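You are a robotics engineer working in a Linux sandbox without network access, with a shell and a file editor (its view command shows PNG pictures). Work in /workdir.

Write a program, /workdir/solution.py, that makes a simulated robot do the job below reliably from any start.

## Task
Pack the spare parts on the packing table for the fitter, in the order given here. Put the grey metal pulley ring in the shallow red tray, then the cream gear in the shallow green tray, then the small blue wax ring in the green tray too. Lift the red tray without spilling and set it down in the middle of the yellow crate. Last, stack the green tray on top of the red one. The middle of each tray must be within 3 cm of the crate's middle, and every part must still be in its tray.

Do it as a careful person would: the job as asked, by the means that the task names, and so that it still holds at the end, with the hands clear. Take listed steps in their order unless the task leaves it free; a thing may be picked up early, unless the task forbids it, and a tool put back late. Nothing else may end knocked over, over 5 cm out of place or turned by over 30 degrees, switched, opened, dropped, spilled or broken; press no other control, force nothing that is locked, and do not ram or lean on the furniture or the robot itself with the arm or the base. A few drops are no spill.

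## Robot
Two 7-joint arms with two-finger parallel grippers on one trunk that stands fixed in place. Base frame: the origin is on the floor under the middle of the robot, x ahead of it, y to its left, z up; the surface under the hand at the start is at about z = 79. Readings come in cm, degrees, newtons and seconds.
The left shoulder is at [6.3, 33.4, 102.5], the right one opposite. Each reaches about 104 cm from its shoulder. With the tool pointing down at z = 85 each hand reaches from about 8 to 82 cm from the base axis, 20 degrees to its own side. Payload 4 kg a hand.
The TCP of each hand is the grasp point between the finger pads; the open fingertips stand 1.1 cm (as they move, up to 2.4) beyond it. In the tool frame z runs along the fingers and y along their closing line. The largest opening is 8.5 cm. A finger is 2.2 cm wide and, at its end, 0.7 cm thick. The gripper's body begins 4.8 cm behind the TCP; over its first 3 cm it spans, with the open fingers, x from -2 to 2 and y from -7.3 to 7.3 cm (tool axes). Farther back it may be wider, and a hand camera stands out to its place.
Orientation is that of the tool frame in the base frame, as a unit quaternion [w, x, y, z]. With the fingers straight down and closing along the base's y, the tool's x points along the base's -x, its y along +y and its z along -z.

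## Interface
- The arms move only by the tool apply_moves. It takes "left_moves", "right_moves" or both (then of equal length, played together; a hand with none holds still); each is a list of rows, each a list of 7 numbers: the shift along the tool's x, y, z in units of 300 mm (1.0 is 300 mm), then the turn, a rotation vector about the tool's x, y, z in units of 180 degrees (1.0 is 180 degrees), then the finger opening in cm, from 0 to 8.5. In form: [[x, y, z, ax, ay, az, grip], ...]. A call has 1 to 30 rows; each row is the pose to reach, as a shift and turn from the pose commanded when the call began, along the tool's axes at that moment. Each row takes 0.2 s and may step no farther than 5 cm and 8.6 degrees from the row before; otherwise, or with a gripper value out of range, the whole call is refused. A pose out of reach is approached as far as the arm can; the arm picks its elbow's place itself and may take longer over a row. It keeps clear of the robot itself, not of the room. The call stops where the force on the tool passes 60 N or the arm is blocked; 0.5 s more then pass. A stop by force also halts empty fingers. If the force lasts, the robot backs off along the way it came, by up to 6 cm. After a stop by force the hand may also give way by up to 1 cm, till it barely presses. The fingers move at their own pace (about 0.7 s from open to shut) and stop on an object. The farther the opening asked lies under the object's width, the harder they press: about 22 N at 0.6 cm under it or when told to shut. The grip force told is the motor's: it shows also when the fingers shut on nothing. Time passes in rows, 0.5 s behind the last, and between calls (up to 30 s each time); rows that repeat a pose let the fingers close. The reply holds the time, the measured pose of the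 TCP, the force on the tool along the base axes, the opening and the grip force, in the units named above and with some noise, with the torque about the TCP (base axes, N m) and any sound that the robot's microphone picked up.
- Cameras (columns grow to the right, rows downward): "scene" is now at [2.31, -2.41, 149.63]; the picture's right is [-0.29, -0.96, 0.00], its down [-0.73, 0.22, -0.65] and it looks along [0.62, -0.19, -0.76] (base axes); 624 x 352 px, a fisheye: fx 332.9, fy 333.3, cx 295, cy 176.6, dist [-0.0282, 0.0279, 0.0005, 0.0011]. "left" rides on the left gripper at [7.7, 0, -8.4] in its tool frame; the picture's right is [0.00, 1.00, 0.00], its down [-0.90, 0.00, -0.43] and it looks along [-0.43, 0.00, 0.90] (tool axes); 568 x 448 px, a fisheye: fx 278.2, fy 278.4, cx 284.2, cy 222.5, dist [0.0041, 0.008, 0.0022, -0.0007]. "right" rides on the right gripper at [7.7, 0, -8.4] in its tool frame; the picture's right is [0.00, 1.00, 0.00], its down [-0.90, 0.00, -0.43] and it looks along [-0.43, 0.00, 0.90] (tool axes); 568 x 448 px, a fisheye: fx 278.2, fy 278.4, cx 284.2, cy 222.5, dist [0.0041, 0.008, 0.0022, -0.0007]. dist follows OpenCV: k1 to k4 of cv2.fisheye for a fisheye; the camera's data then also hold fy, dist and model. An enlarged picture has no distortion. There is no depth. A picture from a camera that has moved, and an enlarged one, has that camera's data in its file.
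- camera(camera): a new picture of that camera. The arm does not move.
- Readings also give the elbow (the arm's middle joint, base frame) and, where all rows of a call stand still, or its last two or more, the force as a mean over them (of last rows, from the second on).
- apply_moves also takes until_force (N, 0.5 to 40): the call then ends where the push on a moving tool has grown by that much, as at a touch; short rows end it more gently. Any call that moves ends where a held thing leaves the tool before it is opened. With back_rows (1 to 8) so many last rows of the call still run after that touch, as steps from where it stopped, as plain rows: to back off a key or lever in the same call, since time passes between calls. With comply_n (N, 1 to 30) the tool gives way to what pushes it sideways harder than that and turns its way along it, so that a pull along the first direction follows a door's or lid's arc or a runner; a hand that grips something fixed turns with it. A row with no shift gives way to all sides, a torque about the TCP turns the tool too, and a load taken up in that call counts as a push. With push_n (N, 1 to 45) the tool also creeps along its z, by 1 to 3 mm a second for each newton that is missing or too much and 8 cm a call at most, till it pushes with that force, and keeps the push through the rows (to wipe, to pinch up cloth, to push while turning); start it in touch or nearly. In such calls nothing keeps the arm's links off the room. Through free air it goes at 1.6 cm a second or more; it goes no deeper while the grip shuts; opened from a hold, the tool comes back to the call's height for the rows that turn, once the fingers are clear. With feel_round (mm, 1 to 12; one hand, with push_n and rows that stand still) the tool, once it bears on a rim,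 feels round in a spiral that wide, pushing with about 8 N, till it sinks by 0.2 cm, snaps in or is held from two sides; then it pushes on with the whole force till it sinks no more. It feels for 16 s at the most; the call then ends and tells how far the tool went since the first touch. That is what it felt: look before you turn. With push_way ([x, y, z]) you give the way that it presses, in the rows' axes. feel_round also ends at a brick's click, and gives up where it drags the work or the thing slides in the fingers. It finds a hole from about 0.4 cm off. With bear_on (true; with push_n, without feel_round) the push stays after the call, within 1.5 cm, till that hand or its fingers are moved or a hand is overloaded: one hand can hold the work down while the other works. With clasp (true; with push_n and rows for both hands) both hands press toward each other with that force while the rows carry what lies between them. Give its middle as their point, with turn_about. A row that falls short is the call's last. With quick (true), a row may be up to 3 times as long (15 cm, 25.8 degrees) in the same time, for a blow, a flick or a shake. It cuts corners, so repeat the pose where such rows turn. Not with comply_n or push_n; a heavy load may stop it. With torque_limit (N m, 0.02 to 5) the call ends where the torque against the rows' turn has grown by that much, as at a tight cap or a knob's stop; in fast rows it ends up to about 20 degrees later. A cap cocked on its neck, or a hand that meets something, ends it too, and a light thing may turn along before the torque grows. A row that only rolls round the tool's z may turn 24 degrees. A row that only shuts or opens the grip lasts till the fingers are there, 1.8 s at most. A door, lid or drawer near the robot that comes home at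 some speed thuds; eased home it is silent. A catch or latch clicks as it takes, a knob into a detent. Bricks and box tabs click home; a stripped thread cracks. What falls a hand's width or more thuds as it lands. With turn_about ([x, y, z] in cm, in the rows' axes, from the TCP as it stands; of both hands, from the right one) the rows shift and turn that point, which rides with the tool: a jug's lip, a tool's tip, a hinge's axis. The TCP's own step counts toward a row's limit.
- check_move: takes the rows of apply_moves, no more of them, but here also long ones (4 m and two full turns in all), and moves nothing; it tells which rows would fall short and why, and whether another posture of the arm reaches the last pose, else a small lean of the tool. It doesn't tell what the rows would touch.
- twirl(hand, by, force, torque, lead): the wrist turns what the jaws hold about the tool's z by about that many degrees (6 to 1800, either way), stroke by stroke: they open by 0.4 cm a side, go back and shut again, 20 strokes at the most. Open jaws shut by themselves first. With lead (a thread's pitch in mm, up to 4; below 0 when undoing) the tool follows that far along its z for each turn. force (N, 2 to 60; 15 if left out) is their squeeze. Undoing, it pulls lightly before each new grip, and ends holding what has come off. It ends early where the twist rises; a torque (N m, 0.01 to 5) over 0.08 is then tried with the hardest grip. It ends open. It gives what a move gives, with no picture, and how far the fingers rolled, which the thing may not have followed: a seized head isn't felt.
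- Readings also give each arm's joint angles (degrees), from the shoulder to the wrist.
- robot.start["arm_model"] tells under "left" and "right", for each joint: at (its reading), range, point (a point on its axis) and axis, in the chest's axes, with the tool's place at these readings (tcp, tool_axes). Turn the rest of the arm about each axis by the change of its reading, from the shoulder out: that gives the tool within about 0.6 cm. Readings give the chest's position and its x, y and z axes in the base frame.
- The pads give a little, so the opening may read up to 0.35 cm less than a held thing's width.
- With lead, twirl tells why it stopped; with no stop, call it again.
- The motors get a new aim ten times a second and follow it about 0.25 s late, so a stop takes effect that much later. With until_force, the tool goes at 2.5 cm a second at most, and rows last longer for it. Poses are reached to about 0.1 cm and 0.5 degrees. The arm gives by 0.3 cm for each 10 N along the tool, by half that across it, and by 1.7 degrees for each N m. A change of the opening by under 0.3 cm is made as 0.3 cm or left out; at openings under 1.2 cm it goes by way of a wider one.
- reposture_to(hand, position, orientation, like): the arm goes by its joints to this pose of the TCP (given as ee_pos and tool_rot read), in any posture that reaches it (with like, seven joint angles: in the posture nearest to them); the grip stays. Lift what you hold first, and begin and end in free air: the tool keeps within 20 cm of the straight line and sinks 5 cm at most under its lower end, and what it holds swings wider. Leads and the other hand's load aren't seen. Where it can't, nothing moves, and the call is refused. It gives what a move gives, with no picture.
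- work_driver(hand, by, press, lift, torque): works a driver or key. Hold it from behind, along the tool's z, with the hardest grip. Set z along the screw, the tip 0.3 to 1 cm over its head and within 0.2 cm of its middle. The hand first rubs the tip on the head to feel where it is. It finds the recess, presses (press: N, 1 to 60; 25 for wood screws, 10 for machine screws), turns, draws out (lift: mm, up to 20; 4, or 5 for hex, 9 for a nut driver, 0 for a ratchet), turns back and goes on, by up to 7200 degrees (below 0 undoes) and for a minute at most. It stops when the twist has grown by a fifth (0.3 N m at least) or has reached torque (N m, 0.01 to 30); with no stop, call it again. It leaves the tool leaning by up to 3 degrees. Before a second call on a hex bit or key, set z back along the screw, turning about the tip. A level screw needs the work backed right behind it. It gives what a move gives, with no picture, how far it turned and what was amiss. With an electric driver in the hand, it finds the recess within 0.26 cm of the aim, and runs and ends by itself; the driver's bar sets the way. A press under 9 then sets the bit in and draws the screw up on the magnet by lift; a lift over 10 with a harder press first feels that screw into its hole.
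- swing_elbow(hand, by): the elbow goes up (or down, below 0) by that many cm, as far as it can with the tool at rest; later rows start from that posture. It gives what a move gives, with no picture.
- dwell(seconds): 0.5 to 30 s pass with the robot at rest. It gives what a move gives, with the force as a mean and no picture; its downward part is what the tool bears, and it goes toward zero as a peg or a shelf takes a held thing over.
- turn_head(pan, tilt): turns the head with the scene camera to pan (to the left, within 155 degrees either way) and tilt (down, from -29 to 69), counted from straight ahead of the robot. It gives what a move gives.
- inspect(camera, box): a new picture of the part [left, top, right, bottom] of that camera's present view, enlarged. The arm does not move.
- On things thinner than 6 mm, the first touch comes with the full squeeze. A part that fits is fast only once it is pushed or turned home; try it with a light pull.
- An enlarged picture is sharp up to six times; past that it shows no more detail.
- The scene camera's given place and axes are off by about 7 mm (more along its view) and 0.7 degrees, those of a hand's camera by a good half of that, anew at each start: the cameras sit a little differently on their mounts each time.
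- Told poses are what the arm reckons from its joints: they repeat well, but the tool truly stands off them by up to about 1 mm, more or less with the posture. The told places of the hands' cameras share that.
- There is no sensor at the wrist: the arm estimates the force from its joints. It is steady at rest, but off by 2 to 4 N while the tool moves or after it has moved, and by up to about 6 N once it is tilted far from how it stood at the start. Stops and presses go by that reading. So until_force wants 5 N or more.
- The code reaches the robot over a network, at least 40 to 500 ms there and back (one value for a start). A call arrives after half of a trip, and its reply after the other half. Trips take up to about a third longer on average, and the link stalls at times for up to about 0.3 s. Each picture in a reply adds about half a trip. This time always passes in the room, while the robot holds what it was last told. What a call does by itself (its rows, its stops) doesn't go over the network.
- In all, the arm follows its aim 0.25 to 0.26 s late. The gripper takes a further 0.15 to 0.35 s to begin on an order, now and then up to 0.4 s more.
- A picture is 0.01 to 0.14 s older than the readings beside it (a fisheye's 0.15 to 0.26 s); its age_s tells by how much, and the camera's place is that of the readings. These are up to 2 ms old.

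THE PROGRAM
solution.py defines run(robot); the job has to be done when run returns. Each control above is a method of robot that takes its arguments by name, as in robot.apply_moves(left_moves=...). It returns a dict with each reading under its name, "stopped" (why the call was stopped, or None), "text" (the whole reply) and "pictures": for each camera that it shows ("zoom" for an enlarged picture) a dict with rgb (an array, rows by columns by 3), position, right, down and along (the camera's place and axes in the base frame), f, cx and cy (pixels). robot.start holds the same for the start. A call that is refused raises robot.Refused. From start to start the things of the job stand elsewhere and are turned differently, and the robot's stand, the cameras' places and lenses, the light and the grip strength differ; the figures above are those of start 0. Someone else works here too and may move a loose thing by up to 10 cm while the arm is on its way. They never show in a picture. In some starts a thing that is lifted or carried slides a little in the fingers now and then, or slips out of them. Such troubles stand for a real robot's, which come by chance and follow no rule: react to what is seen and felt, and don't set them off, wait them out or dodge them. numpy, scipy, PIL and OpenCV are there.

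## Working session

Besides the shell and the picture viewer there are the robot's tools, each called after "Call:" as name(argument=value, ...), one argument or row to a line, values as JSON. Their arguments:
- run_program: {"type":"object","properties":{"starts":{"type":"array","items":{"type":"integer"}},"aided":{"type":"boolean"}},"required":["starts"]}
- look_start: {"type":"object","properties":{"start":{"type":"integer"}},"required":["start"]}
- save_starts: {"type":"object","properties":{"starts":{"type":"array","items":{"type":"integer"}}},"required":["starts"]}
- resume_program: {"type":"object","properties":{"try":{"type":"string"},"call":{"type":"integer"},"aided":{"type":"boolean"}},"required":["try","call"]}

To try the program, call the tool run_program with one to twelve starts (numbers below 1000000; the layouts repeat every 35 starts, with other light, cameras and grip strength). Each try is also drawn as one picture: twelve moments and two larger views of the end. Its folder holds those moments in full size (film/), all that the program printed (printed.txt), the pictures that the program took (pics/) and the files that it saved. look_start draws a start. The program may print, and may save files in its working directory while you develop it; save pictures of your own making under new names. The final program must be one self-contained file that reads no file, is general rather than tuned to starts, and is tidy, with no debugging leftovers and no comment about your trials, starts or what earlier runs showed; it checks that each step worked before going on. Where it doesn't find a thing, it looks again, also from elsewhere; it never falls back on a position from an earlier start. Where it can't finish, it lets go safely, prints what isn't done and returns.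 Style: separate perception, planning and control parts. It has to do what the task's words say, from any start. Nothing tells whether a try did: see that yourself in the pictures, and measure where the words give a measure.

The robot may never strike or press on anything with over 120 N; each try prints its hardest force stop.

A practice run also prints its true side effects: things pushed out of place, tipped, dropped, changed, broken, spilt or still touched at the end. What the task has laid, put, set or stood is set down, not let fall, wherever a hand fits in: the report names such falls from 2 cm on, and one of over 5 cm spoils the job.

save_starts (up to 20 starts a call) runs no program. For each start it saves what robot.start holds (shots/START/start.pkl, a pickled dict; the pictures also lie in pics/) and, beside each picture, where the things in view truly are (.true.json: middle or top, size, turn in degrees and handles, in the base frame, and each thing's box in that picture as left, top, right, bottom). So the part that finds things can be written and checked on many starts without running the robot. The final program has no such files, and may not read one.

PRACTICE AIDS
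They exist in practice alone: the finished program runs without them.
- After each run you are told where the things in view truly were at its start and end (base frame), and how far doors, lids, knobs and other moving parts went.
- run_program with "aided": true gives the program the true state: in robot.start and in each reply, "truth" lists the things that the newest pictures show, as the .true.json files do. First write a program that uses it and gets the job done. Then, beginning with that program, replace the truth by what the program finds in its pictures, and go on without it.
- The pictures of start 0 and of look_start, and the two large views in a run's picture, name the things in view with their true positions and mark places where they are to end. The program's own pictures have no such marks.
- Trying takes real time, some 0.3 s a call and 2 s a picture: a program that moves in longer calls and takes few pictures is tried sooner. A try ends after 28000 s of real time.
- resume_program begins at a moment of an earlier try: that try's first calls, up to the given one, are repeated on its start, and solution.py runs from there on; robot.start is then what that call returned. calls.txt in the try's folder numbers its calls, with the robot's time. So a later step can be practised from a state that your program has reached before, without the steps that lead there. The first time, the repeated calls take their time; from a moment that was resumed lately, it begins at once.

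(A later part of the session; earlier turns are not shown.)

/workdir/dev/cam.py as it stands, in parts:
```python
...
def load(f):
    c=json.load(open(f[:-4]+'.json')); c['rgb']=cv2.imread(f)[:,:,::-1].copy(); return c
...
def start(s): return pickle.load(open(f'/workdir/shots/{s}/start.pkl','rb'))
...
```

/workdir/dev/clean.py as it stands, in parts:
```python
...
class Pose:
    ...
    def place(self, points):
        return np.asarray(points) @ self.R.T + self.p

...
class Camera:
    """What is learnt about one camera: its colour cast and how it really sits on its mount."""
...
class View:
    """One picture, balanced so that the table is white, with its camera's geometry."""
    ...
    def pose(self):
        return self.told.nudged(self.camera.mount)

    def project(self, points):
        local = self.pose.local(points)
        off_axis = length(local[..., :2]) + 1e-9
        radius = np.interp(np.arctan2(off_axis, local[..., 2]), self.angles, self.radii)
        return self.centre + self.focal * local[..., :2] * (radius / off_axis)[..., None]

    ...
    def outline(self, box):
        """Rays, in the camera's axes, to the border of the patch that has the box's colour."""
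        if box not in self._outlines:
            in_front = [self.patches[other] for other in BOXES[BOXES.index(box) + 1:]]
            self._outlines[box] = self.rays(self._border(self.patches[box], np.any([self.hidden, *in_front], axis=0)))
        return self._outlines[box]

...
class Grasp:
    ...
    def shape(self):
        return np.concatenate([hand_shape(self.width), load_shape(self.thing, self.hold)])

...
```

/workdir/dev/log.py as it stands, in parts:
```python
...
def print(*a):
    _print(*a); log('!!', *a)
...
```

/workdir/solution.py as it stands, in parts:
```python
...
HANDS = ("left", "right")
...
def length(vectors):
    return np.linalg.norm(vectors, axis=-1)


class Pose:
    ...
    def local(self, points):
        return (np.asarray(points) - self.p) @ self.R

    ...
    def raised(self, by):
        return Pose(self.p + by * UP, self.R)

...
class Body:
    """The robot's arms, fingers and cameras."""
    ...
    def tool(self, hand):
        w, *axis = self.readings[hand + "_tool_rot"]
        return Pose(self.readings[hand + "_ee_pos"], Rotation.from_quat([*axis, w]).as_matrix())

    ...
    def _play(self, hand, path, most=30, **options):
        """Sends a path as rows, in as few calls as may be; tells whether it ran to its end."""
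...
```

```bash
cd /workdir && cat > dev/held.py <<'EOF'
import re,sys,glob
for f in sys.argv[1:]:
    out=[];cur=None;name=''
    for l in open(f):
        m=re.search(r'plan (.*?):',l)
        if m: name=m.group(1); cur=None
        m=re.search(r'^#(\d+) t([\d.]+).*? w ([\d.]+) gf (\d+).*HELD \[(.*?)\] tilt (\d+)',l)
        if m:
            v=[float(x) for x in m.group(5).split()]; t=float(m.group(2)); tilt=int(m.group(6))
            if cur is None: cur=dict(t0=t,v=v,tilt=tilt,ev=[],name=name,gf=m.group(4)); out.append(cur)
            d=[a-b for a,b in zip(v,cur['v'])]
            if max(map(abs,d))>0.33 or abs(tilt-cur['tilt'])>3: cur['ev'].append('#%s+%.0fs d(%.1f %.1f %.1f) tilt%d w%s'%(m.group(1),t-cur['t0'],*d,tilt,m.group(3)))
            cur['v'],cur['tilt'],cur['T']=v,tilt,t-cur['t0']
    print(f.split('/')[1], 'gf',[c['gf'] for c in out][:1], ' | '.join('%s %.0fs %s'%(c['name'].split()[0],c['T'],'; '.join(c['ev'])) for c in out))
EOF
python3 dev/held.py runs/011_*/dev.txt; grep -h 'rows 0' runs/011_*/dev.txt | wc -l;  python3 - <<'EOF'
import re,glob,numpy as np
for f in sorted(glob.glob('/workdir/runs/011_*/dev.txt')):
    Q=np.array([[int(x) for x in m.split()] for m in re.findall(r' q \[(.*?)\]',open(f).read())])
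    print(f.split('/')[3], np.abs(Q).max(0), Q[:,1].min(), open(f).read().count('rows 0'), open(f).read().count('out of reach'))
EOF
```

```text
011_start1 gf ['24'] pulley 9s  | gear 9s  | wax 9s #56+4s d(0.0 -0.0 0.5) tilt0 w3.92 | red 23s #72+2s d(-0.0 -0.1 0.6) tilt3 w1.19; #74+6s d(-0.0 0.1 0.5) tilt2 w1.19; #83+20s d(-0.0 0.0 0.5) tilt2 w1.22 | green 20s #97+2s d(0.1 -0.9 3.3) tilt19 w1.48; #101+10s d(-0.1 0.5 -1.5) tilt8 w1.33; #105+15s d(0.1 -0.0 0.1) tilt1 w1.33
011_start10 gf [] 
011_start11 gf ['28'] pulley 8s  | gear 9s  | wax 10s  | red 18s  | green 20s 
011_start2 gf ['35'] pulley 4s #29+3s d(-3.5 4.8 6.8) tilt0 w0.00 | pulley 3s #38+2s d(-1.8 -0.1 7.0) tilt0 w2.76 | pulley 8s  | gear 7s  | wax 8s  | red 18s #91+6s d(-0.1 0.1 0.7) tilt2 w1.20 | green 18s #115+8s d(-0.0 0.0 0.7) tilt2 w1.20
011_start25 gf ['36'] pulley 13s  | gear 9s  | wax 9s  | red 17s  | green 19s 
011_start3 gf ['24'] pulley 14s  | gear 12s  | wax 9s  | red 22s  | green 22s 
011_start31 gf ['32'] pulley 15s  | gear 9s  | wax 11s  | red 21s  | green 22s 
011_start4 gf ['26'] pulley 13s  | gear 7s  | wax 8s  | red 16s  | green 21s 
011_start5 gf [] 
011_start6 gf ['22'] pulley 11s  | gear 8s  | wax 9s  | red 20s  | green 18s 
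011_start7 gf ['24'] pulley 13s  | gear 9s  | wax 10s  | red 16s  | green 19s 
011_start9 gf ['38'] pulley 10s  | gear 8s  | wax 7s  | red 16s  | green 17s 
45
011_start1 [ 62  55  66 108  34  91  85] -10 3 0
011_start10 [ 69  13  48 118   9  89  81] -7 2 0
011_start11 [ 51  60  75 134  28  95  74] -9 4 0
011_start2 [ 61  58  29 124  16  92  72] -3 3 0
011_start25 [ 63  74  74 127  22  97 108] -10 5 0
011_start3 [ 52  62  42 130  33  89 123] -3 2 0
011_start31 [ 78  65  52 133  36  96 112] -7 11 0
011_start4 [ 76  68  39 123  28  95  78] -3 7 0
011_start5 [ 63  44  67 107  22  88  78] -10 4 0
011_start6 [ 49  61  52 138  33  85  99] -10 2 0
011_start7 [ 93  70  47 133  30  92  77] -2 2 0
011_start9 [ 53  65  46 124  32  93  75] -2 0 0
```

```bash
cd /workdir && cat src/*.py > solution.py && cat >> solution.py <<'EOF'

def run(robot):
    np.set_printoptions(precision=2, suppress=True, linewidth=200)
    b = Body(robot)
    h = min(HANDS, key=lambda h: robot.start[h + '_grip_width'] + 10 * (robot.start[h + '_grip_force'] < 5))
    b.openings[h] = 0
    def show(tag, r):
        T = b.tool(h)
        t = [(x['name'][:6], T.local(x['centre']), x['tilt']) for x in r['truth'] if 'centre' in x and 'tray' in x['name'] and length(T.local(x['centre'])) < 15]
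        print(tag, r['time'], r[h + '_force'], r[h + '_wrist_torque'], r[h + '_grip_width'], r[h + '_ee_pos'][2], t)
    show('start', robot.start)
    show('dwell', robot.dwell(seconds=1.5))
    T = b.tool(h)
    for z in (0.5, 1, 2, 3, 4):
        b._play(h, [T.raised(z)]); show('up', b.readings)
    for i in range(14):
        show('dwell', robot.dwell(seconds=2))
EOF
```

```text
(no output)
```

Call:
resume_program(
  try="011_start1",
  call=71,
  aided=true,
)

```text
start 1: the program ran to its end; ended at 221 s after 20 calls; force stops 0; side effects: failed tray is still touched; picture: runs/012_start1/film.png
truly, at the start (base frame, cm): bare pulley middle [51.8, 28.9, 80.0], turned -133.0 degrees; failed sample tray top [51.1, 53.0, 79.4], turned -90.0 degrees; nylon change gear middle [50.9, -37.0, 80.1], turned -152.0 degrees; passed sample tray top [57.2, -58.5, 79.4], turned -90.0 degrees; wax ring middle [58.3, -37.7, 79.8], turned 88.0 degrees; failed sample tray middle [51.1, 53.0, 80.7], turned -90.0 degrees; steamed yarn crate top [62.0, -6.0, 79.4], turned 167.0 degrees; passed sample tray middle [57.2, -58.5, 80.7], turned -90.0 degrees; steamed yarn crate middle [62.0, -6.0, 84.0], turned 167.0 degrees
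truly, at the end (base frame, cm): bare pulley middle [51.2, 52.9, 84.1], turned -107.0 degrees; failed sample tray top [51.0, 52.9, 83.1], turned -90.0 degrees; nylon change gear middle [57.4, -55.6, 80.5], turned 178.0 degrees; passed sample tray top [57.2, -58.5, 79.4], turned -90.0 degrees; wax ring middle [57.3, -62.4, 80.2], turned 135.0 degrees; failed sample tray middle [51.0, 52.9, 84.4], turned -90.0 degrees; steamed yarn crate top [62.0, -6.0, 79.4], turned 167.0 degrees; passed sample tray middle [57.2, -58.5, 80.7], turned -90.0 degrees; cartridge fuse middle [73.0, 40.5, 79.5], turned -90.0 degrees
start 172.6 [-0.1, -1.7, -0.4] [0.51, 0.0, 0.05] 1.19 82.25 [('failed', array([ -0.02, -10.18,   1.53]), 0)]
dwell 174.9 [0.2, -2.0, -0.5] [0.51, 0.06, 0.02] 1.15 82.26 [('failed', array([ -0.02, -10.18,   1.53]), 0)]
up 176.0 [-0.4, -1.1, -3.1] [0.06, -0.08, -0.18] 1.15 82.76 [('failed', array([  0.01, -10.24,   1.7 ]), 1)]
up 177.1 [0.7, -0.6, -4.6] [-0.17, 0.06, -0.28] 1.15 83.14 [('failed', array([ -0.04, -10.22,   1.7 ]), 1)]
up 178.4 [0.4, 0.2, -5.3] [-0.18, 0.1, -0.24] 1.15 84.34 [('failed', array([ -0.06, -10.15,   1.76]), 1)]
up 179.5 [0.2, 0.8, -5.9] [-0.36, 0.06, -0.39] 1.19 85.31 [('failed', array([ -0.03, -10.2 ,   1.77]), 1)]
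up 180.6 [-0.1, -1.5, -4.0] [-0.08, -0.04, -0.32] 1.19 86.2 [('failed', array([ -0.05, -10.14,   1.74]), 1)]
dwell 183.5 [0.2, -1.3, -3.8] [-0.13, 0.02, -0.34] 1.19 86.22 [('failed', array([ -0.05, -10.14,   1.74]), 1)]
dwell 186.3 [0.1, -1.3, -3.8] [-0.12, 0.0, -0.35] 1.19 86.22 [('failed', array([ -0.05, -10.14,   1.74]), 1)]
dwell 189.2 [0.2, -1.5, -3.9] [-0.09, 0.01, -0.36] 1.19 86.22 [('failed', array([ -0.05, -10.14,   1.74]), 1)]
dwell 192.1 [-0.2, -1.4, -3.8] [-0.1, -0.04, -0.36] 1.19 86.22 [('failed', array([ -0.05, -10.14,   1.74]), 2)]
dwell 195.0 [0.1, -1.3, -3.8] [-0.11, 0.01, -0.34] 1.19 86.22 [('failed', array([ -0.05, -10.14,   1.84]), 2)]
dwell 197.9 [0.1, -1.2, -3.7] [-0.13, -0.01, -0.35] 1.19 86.22 [('failed', array([ -0.05, -10.14,   1.84]), 2)]
dwell 200.8 [-0.1, -1.4, -3.8] [-0.11, -0.03, -0.36] 1.19 86.22 [('failed', array([ -0.05, -10.14,   1.84]), 2)]
dwell 203.7 [0.0, -1.3, -3.6] [-0.09, -0.02, -0.36] 1.19 86.22 [('failed', array([ -0.05, -10.14,   1.84]), 2)]
dwell 206.6 [-0.2, -1.2, -3.7] [-0.12, -0.03, -0.36] 1.19 86.22 [('failed', array([ -0.05, -10.14,   1.84]), 2)]
dwell 209.4 [-0.1, -1.2, -3.7] [-0.11, -0.04, -0.36] 1.19 86.22 [('failed', array([ -0.05, -10.14,   1.84]), 2)]
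dwell 212.3 [-0.2, -1.4, -3.7] [-0.08, -0.04, -0.36] 1.19 86.22 [('failed', array([ -0.05, -10.14,   1.84]), 2)]
dwell 215.1 [-0.1, -1.3, -3.6] [-0.11, -0.03, -0.36] 1.19 86.22 [('failed', array([ -0.05, -10.14,   1.84]), 2)]
dwell 218.0 [0.0, -1.4, -3.7] [-0.11, -0.01, -0.35] 1.19 86.22 [('failed', array([ -0.05, -10.14,   1.84]), 2)]
dwell 220.9 [-0.1, -1.4, -3.9] [-0.1, -0.04, -0.35] 1.19 86.22 [('failed', array([ -0.05, -10.14,   1.84]), 2)]
```

Call:
resume_program(
  try="011_start1",
  call=96,
  aided=true,
)

```text
start 1: the program ran to its end; ended at 281 s after 20 calls; force stops 0; side effects: passed tray is still touched; picture: runs/013_start1/film.png
truly, at the start (base frame, cm): bare pulley middle [51.8, 28.9, 80.0], turned -133.0 degrees; failed sample tray top [51.1, 53.0, 79.4], turned -90.0 degrees; nylon change gear middle [50.9, -37.0, 80.1], turned -152.0 degrees; passed sample tray top [57.2, -58.5, 79.4], turned -90.0 degrees; wax ring middle [58.3, -37.7, 79.8], turned 88.0 degrees; failed sample tray middle [51.1, 53.0, 80.7], turned -90.0 degrees; steamed yarn crate top [62.0, -6.0, 79.4], turned 167.0 degrees; passed sample tray middle [57.2, -58.5, 80.7], turned -90.0 degrees; steamed yarn crate middle [62.0, -6.0, 84.0], turned 167.0 degrees
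truly, at the end (base frame, cm): bare pulley middle [62.1, -6.3, 80.8], turned 150.0 degrees; failed sample tray top [62.1, -6.1, 79.8], turned 167.0 degrees; nylon change gear middle [57.5, -55.5, 84.3], turned 179.0 degrees; passed sample tray top [57.3, -58.4, 83.2], turned -90.0 degrees; wax ring middle [57.4, -62.3, 83.9], turned 135.0 degrees; failed sample tray middle [62.1, -6.1, 81.1], turned 167.0 degrees; steamed yarn crate top [62.0, -6.0, 79.4], turned 167.0 degrees; passed sample tray middle [57.3, -58.4, 84.5], turned -90.0 degrees; steamed yarn crate middle [62.0, -6.0, 84.0], turned 167.0 degrees
start 232.7 [-0.2, 0.5, 0.3] [-0.23, -0.1, 0.21] 1.15 82.31 [('passed', array([-0.14, 10.2 ,  1.59]), 0)]
dwell 235.0 [-0.3, -0.7, 0.4] [-0.08, 0.21, -0.05] 1.15 82.31 [('passed', array([-0.14, 10.2 ,  1.59]), 0)]
up 236.1 [-0.1, -0.3, -2.3] [0.41, 0.0, 0.1] 1.15 82.69 [('passed', array([-0.07, 10.26,  1.79]), 1)]
up 237.3 [0.1, -0.8, -3.7] [0.39, 0.09, -0.07] 1.15 83.38 [('passed', array([-0.13, 10.15,  1.72]), 1)]
up 238.3 [-0.3, -0.7, -2.3] [0.39, 0.09, 0.01] 1.15 84.35 [('passed', array([-0.1 , 10.22,  1.77]), 0)]
up 239.4 [0.9, -0.5, -3.0] [0.35, 0.25, -0.11] 1.15 85.29 [('passed', array([-0.12, 10.24,  1.81]), 1)]
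up 240.5 [-0.3, -1.5, -2.4] [0.53, 0.01, -0.06] 1.15 86.35 [('passed', array([-0.05, 10.17,  1.81]), 1)]
dwell 243.3 [-0.3, -1.6, -2.3] [0.54, 0.01, -0.06] 1.15 86.3 [('passed', array([-0.15, 10.17,  1.81]), 1)]
dwell 246.2 [-0.3, -1.6, -2.3] [0.53, 0.01, -0.06] 1.15 86.3 [('passed', array([-0.15, 10.17,  1.81]), 1)]
dwell 249.1 [-0.2, -1.6, -2.3] [0.52, 0.01, -0.06] 1.15 86.3 [('passed', array([-0.15, 10.17,  1.81]), 1)]
dwell 251.9 [-0.3, -1.6, -2.3] [0.52, 0.0, -0.05] 1.15 86.3 [('passed', array([-0.15, 10.17,  1.81]), 1)]
dwell 254.8 [-0.3, -1.6, -2.3] [0.52, 0.0, -0.05] 1.19 86.3 [('passed', array([-0.15, 10.17,  1.81]), 1)]
dwell 257.7 [-0.3, -1.6, -2.2] [0.53, -0.01, -0.05] 1.19 86.3 [('passed', array([-0.15, 10.17,  1.81]), 1)]
dwell 260.6 [-0.3, -1.6, -2.2] [0.54, -0.01, -0.06] 1.19 86.3 [('passed', array([-0.15, 10.17,  1.81]), 1)]
dwell 263.4 [-0.3, -1.6, -2.3] [0.53, -0.01, -0.05] 1.19 86.3 [('passed', array([-0.15, 10.17,  1.81]), 1)]
dwell 266.3 [-0.3, -1.6, -2.3] [0.54, -0.01, -0.06] 1.19 86.3 [('passed', array([-0.16, 10.17,  1.91]), 1)]
dwell 269.2 [-0.3, -1.7, -2.3] [0.55, -0.01, -0.06] 1.19 86.3 [('passed', array([-0.16, 10.17,  1.91]), 1)]
dwell 272.1 [-0.4, -1.7, -2.4] [0.55, -0.02, -0.06] 1.19 86.3 [('passed', array([-0.16, 10.17,  1.91]), 1)]
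dwell 275.0 [-0.4, -1.7, -2.3] [0.55, -0.01, -0.06] 1.19 86.3 [('passed', array([-0.16, 10.17,  1.91]), 1)]
dwell 277.9 [-0.4, -1.7, -2.3] [0.55, -0.02, -0.06] 1.19 86.3 [('passed', array([-0.16, 10.17,  1.91]), 1)]
dwell 280.8 [-0.4, -1.6, -2.3] [0.54, -0.01, -0.06] 1.19 86.3 [('passed', array([-0.16, 10.17,  1.91]), 1)]
```

```bash
cd /workdir && cat dev/cam.py dev/grid.py; ls runs/011_start5/pics | head -30; cat > dev/rv.py <<'EOF'
"""load the views of a run"""
import sys,json,pickle,glob,numpy as np,cv2
sys.path.insert(0,'/workdir/dev')
import clean as S
from PIL import Image
def views(run):
    recs=pickle.load(open(run+'/views.pkl','rb')); out=[]
    pics=[(f,json.load(open(f))) for f in sorted(glob.glob(run+'/pics/*.json')) if 'true' not in f]
    used=set()
    for r in recs:
        for f,j in pics:
            if f not in used and r['camera'] in f.split('/')[-1] and not f.split('/')[-1].startswith('000') and np.allclose(j['position'],r['position'],atol=0.02):
                used.add(f); out.append((r,f,j)); break
    return out
def view(r,f,j,cams=None):
    c=cams[r['camera']] if cams else S.Camera(r['camera'])
    if not cams: c.mount,c.calibrated,c.cast=r['mount'],r['calibrated'],r['cast']
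    return S.View(c,dict(j,rgb=np.array(Image.open(f.replace('.json','.png')).convert('RGB'))),r['limbs'])
def draw(v):
    im=np.clip(v.rgb*200,0,255).astype(np.uint8).copy(); im[v.hidden]=im[v.hidden]//2+np.array([0,0,70],np.uint8)
    for b,col in zip(S.BOXES,((255,0,255),(0,255,255),(255,0,0))):
        o=v.outline(b)
        if len(o):
            for p in v.project(v.pose.place(o*50)): cv2.circle(im,tuple(int(round(x)) for x in p),1,col,-1)
    return im
EOF
python3 - <<'EOF'
import sys; sys.path.insert(0,'/workdir/dev')
from rv import *
a=views('runs/011_start5'); b=views('runs/011_start10')
ims=[draw(view(*a[0])),draw(view(*a[4])),draw(view(*b[5])),draw(view(*b[6]))]
ims=[cv2.copyMakeBorder(i,0,448-i.shape[0],0,624-i.shape[1],0) for i in ims]
Image.fromarray(np.vstack([np.hstack(ims[:2]),np.hstack(ims[2:])])).save('dev/o.png')
EOF
```

```text
import numpy as np, cv2, json
def load(f):
    c=json.load(open(f[:-4]+'.json')); c['rgb']=cv2.imread(f)[:,:,::-1].copy(); return c
def proj(c,P):
    A=np.array([c['right'],c['down'],c['along']]); q=(np.asarray(P,float)-c['position'])@A.T
    r=np.hypot(q[...,0],q[...,1])+1e-12
    if 'dist' in c:
        th=np.arctan2(r,q[...,2]); k=c['dist']; t2=th*th
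        td=th*(1+t2*(k[0]+t2*(k[1]+t2*(k[2]+t2*k[3]))))
    else: td=r/q[...,2]
    return np.stack([c['cx']+c['f']*td*q[...,0]/r,c['cy']+c.get('fy',c['f'])*td*q[...,1]/r],-1)
def ortho(c,cx,cy,z,half,res):
    n=int(2*half/res); a=(np.arange(n)-n/2+.5)*res
    X,Y=np.meshgrid(cx-a,cy-a,indexing='ij')
    uv=proj(c,np.stack([X,Y,np.full_like(X,z)],-1)).astype(np.float32)
    return cv2.remap(c['rgb'],uv[...,0],uv[...,1],cv2.INTER_CUBIC)
def gridded(im,half,res,step=1):
    im=im.copy(); n=im.shape[0]
    for k in np.arange(-int(half),int(half)+1,step):
        p=int(round(n/2+k/res-.5))
        if 0<=p<n:
            im[p,::4]=(255,0,255) if k==0 else (0,0,255); im[::4,p]=(255,0,255) if k==0 else (0,0,255)
    return im
import pickle, os
NAMES={'bare pulley':'pulley','nylon change gear':'gear','wax ring':'wax','failed sample tray':'red','passed sample tray':'green','steamed yarn crate':'crate','cartridge fuse':'fuse'}
def start(s): return pickle.load(open(f'/workdir/shots/{s}/start.pkl','rb'))
def truths(s):
    T={}
    for c in ['scene','left','right']:
        for t in json.load(open(f'/workdir/shots/{s}/pics/000_{c}.true.json'))['things']:
            n=NAMES.get(t['name'])
            if n and 'centre' in t: T[n]=(np.array(t['centre'][:2]),t['yaw'])
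            elif n and n not in T: T[n]=(np.array(t['top'][:2]),t['yaw'])
    return T
import sys, cv2, numpy as np, os
out=sys.argv[1]; cols=int(sys.argv[2]); files=sys.argv[3:]
W=int(os.environ.get('W',568)); H=int(os.environ.get('H',448))
M=np.zeros((((len(files)+cols-1)//cols)*H,cols*W,3),np.uint8)
for k,f in enumerate(files):
    im=cv2.imread(f); s=min(W/im.shape[1],H/im.shape[0]); im=cv2.resize(im,None,fx=s,fy=s,interpolation=cv2.INTER_AREA if s<1 else cv2.INTER_CUBIC)[:H,:W]
    cv2.putText(im,os.path.basename(f),(5,16),0,0.5,(255,0,255),1)
    M[(k//cols)*H:(k//cols)*H+im.shape[0],(k%cols)*W:(k%cols)*W+im.shape[1]]=im
cv2.imwrite(out,M)
000_left.json
000_left.png
000_right.json
000_right.png
000_scene.json
000_scene.png
002_scene.json
002_scene.png
011_right.json
011_right.png
013_right.json
013_right.png
016_right.json
016_right.png
018_scene.json
018_scene.png
020_left.json
020_left.png
023_left.json
023_left.png
025_left.json
025_left.png
029_right.json
029_right.png
032_right.json
032_right.png
034_right.json
034_right.png
037_scene.json
037_scene.png
```

View /workdir/dev/o.png

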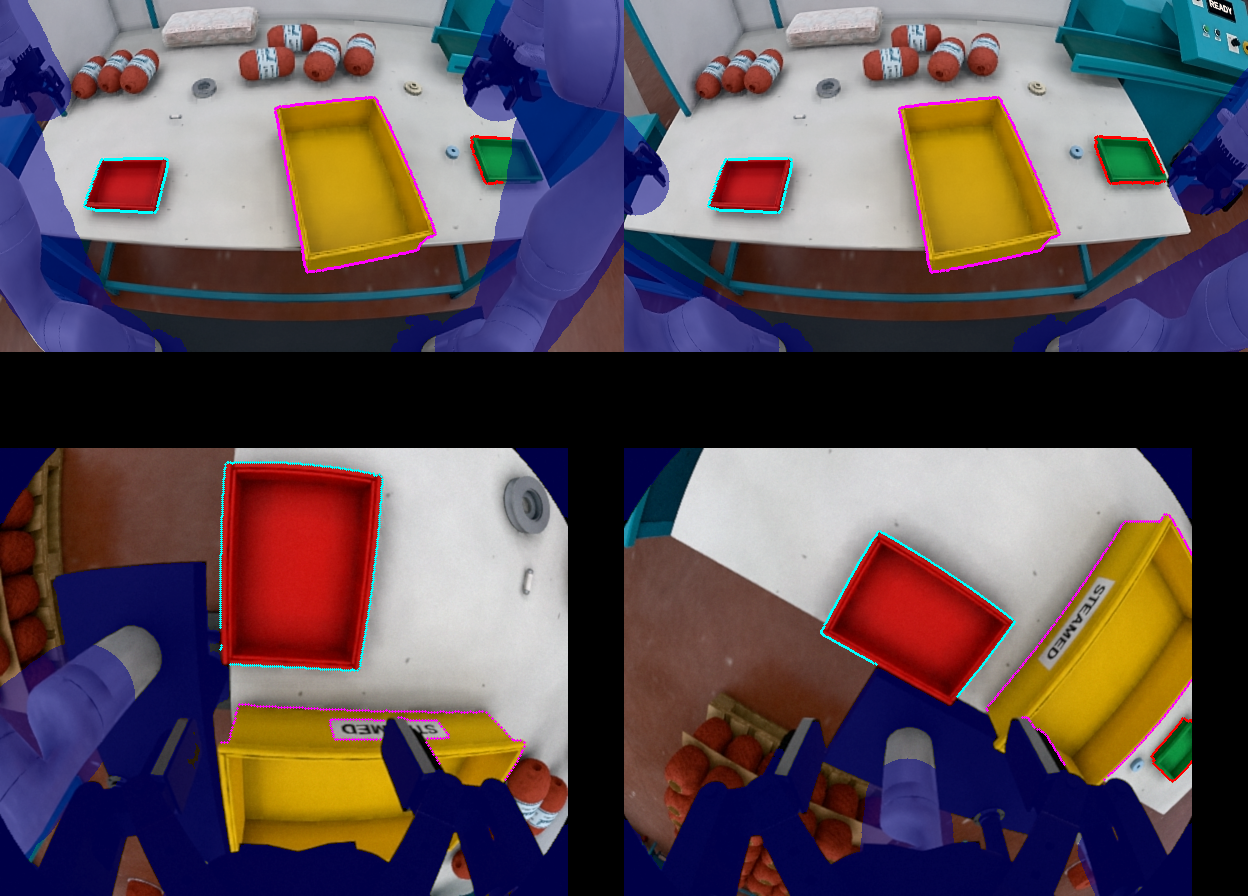

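```bash
cd /workdir && grep -A8 'plan red' runs/011_start3/dev.txt | grep -v sight | sed -E 's/roll.*\) w/w/' | cut -c1-200; python3 - <<'EOF'
import re,glob
for f in sorted(glob.glob('/workdir/runs/011_*/dev.txt')):
    o=[];z=None
    for l in open(f):
        m=re.search(r'plan .* at \[(.*?)\]',l)
        if m: z=float(m.group(1).split()[2])
        m=re.search(r' G -> \[(.*?)\]',l)
        if m and 'HELD' not in l: o.append('%.2f%s'%(float(m.group(1).split()[2])-z,'S' if 'STOP' in l else ''))
    print(f.split('/')[3],o)
EOF
grep -B1 -A1 'rows 0' runs/011_start31/dev.txt | sed -E 's/roll.*\) w/w/; s/gf.* q/q/' | cut -c1-120 | head -44
```

```text
     plan red tray: left at [28.66 64.62 82.3 ] h-180 tilt0 open 3.0 room 3.5 clutter 6673 cpu 0.0
#66 t169.9 L rows 13 -> [28.7  64.58 87.31] h-180 tilt0 w 3.01 gf 0 F [0.3, -0.1, -0.4]   q [-51  24   5 112  -3  44  57] 
#67 camera {'camera': 'left'}
     spot red tray by left: [28.71 54.42 79.  ] h90.2 tilt0.0 ERR [ 0.11 -0.08  0.05] yaw 0.2 truetilt 0  cpu 0.1
#68 t173.9 L rows 12 G -> [28.67 64.63 82.3 ] h180 tilt0 w 3.01 gf 0 F [1.0, 1.0, 0.7]   q [-51  30   4 115  -4  35  58] 
#69 t175.6 L rows 1 -> [28.68 64.62 82.29] h180 tilt0 w 1.21 gf 24 F [1.3, 0.9, 1.0]   q [-52  30   4 115  -4  35  58] HELD [-0.04 10.11  1.63] tilt 0
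#70 t177.5 L rows 5 -> [28.61 64.63 91.32] h180 tilt0 w 1.21 gf 24 F [0.3, -0.5, -3.6]   q [-50  20   5 109  -2  51  57] HELD [-0.07 10.15  1.84] tilt 2
#71 t179.4 L rows 5 -> [29.32 64.15 95.8 ] h179 tilt0 w 1.21 gf 23 F [0.3, 0.4, -3.5]   q [-50  16   5 104  -2  59  56] HELD [-0.1  10.15  1.8 ] tilt 2
011_start1 ['-0.01', '-0.05', '-0.01', '-0.05', '0.03']
011_start10 []
011_start11 ['-0.01', '0.06', '0.06', '0.03', '-0.01']
011_start2 ['-0.03', '0.05', '0.01', '0.00', '0.01', '-0.04', '0.01']
011_start25 ['-0.11', '0.04', '-0.05', '0.01', '-0.01']
011_start3 ['-0.07', '-0.03', '-0.01', '0.00', '0.01']
011_start31 ['0.04', '0.01', '-0.04', '-0.01', '-0.06']
011_start4 ['0.03', '0.08', '-0.03', '-0.05', '0.03']
011_start5 []
011_start6 ['0.09', '0.05', '-0.07', '0.04', '0.00']
011_start7 ['-0.10', '0.02', '0.00', '0.05', '0.00']
011_start9 ['-0.02', '0.03', '0.01', '-0.05', '-0.03']
#3 t7.4 L rows 22 -> [ 27.95  51.99 106.03] h-135 tilt0 w 8.52 q [-20  -3  20 107   1  76  -5] 
#4 t9.4 L rows 0 -> [ 27.96  52.   106.01] h-135 tilt0 w 8.52 q [-35  -2   6 106   0  76  -4] 
#5 t14.7 R rows 22 -> [ 33.9  -44.35 116.75] h-167 tilt0 w 8.52 q [-13  -2   9  86   0  96  35] 
#6 t18.3 R rows 14 -> [ 27.94 -52.02 105.99] h135 tilt0 w 8.52 q [-23  -2  17 106   1  76  -5] 
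#7 t20.1 R rows 0 -> [ 27.96 -52.02 106.  ] h135 tilt0 w 8.52 q [-36  -2   5 106   0  76  -4] 
#8 t24.2 R rows 16 -> [ 52.16 -29.06  99.19] h113 tilt0 w 8.52 q [ -4  24 -13  86   6  70 -77] 
--
#14 t39.1 R rows 20 -> [ 27.96 -51.96 106.01] h135 tilt0 w 8.52 q [-56  -2 -15 106   0  76  -4] 
#15 t41.0 R rows 0 -> [ 27.99 -51.96 106.  ] h135 tilt0 w 8.52 q [-56  -2 -15 106   0  76  -4] 
#16 camera {'camera': 'scene'}
--
       sight green tray by scene score 0.94 seen [17 16 20 22] range 94 ERR [ 0.51  0.31 -0.75] yaw -0.4 truetilt 0
#17 t43.4 R rows 0 -> [ 27.99 -51.96 106.  ] h135 tilt0 w 8.52 q [-56  -2 -15 106   0  76  -4] 
#18 t46.7 L rows 11 -> [38.32 36.58 99.89] h-101 tilt0 w 8.52 q [-16   6 -10 110   1  65 -75] 
--
       sight red tray by left score 1.00 seen [14 16 22 22] range 30 ERR [ 0.38 -0.25 -0.33] yaw -0.2 truetilt 0
#20 t49.1 R rows 0 -> [ 27.99 -51.96 106.  ] h135 tilt0 w 8.52 q [-56  -2 -15 106   0  76  -4] 
#21 t52.8 L rows 14 -> [ 40.86  45.01 106.83] h-161 tilt0 w 8.52 q [-26   9  -8  93   1  78  -1] 
--
       sight red tray by left score 1.00 seen [16 16 22 22] range 38 ERR [ 0.06 -0.38 -0.47] yaw -0.2 truetilt 0
#23 t55.2 R rows 0 -> [ 27.99 -51.96 106.  ] h135 tilt0 w 8.52 q [-56  -2 -15 106   0  76  -4] 
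#24 t58.9 L rows 14 -> [34.39 49.   99.88] h136 tilt0 w 8.52 q [-36   6  -6 110   0  65  73] 
--
     spot wax ring by scene: [ 30.  -32.4  79. ] h-0.0 tilt0.0 ERR [ 0.3 -0.2  0. ] truetilt 0 [0.7] cpu 0.2
#26 t62.6 R rows 0 -> [ 27.99 -51.96 106.  ] h135 tilt0 w 8.52 q [-56  -2 -15 106   0  76  -4] 
#27 t67.0 L rows 18 -> [77.66 34.78 94.42] h-179 tilt31 w 8.52 q [ 0 40  3 75 -4 33  4] 
--
     plan pulley ring: left at [87.82 35.03 80.94] h-165 tilt30 open 8.5 room 3.7 clutter 7094 cpu 0.1
#29 t69.7 R rows 0 -> [ 27.99 -51.96 106.  ] h135 tilt0 w 8.52 q [-56  -2 -15 106   0  76  -4] 
#30 t72.5 L rows 10 -> [87.83 35.06 85.92] h-165 tilt30 w 8.52 q [  6  62  13  47  -4  43 -16] 
--
#33 t78.3 L rows 1 -> [87.66 35.03 80.99] h-165 tilt30 w 7.92 q [  6  65  13  49  -4  38 -16] HELD [-0.28 -0.    0.98] t
#34 t80.1 R rows 0 -> [ 27.99 -51.96 106.  ] h135 tilt0 w 8.52 q [-56  -2 -15 106   0  76  -4] 
#35 t87.2 L rows 30 -> [37.96 42.69 91.83] h135 tilt30 w 7.92 q [-78  19 -41 127 -29  39 107] HELD [-0.26  0.04  0.92] t
--
#41 t100.1 L rows 22 -> [ 27.9   51.98 105.98] h-135 tilt0 w 8.52 q [-78  -1 -36 105  -1  76  -3] 
#42 t103.0 L rows 0 -> [ 27.92  51.96 105.99] h-135 tilt0 w 8.52 q [-44  -2  -3 106   0  76  -4] 
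#43 t104.8 R rows 0 -> [ 27.99 -51.96 106.  ] h135 tilt0 w 8.52 q [-56  -2 -15 106   0  76  -4] 
#44 t107.7 L rows 10 -> [36.18 42.2  98.39] h-163 tilt0 w 8.52 q [-30   6 -14 113   2  62  -2] 
```

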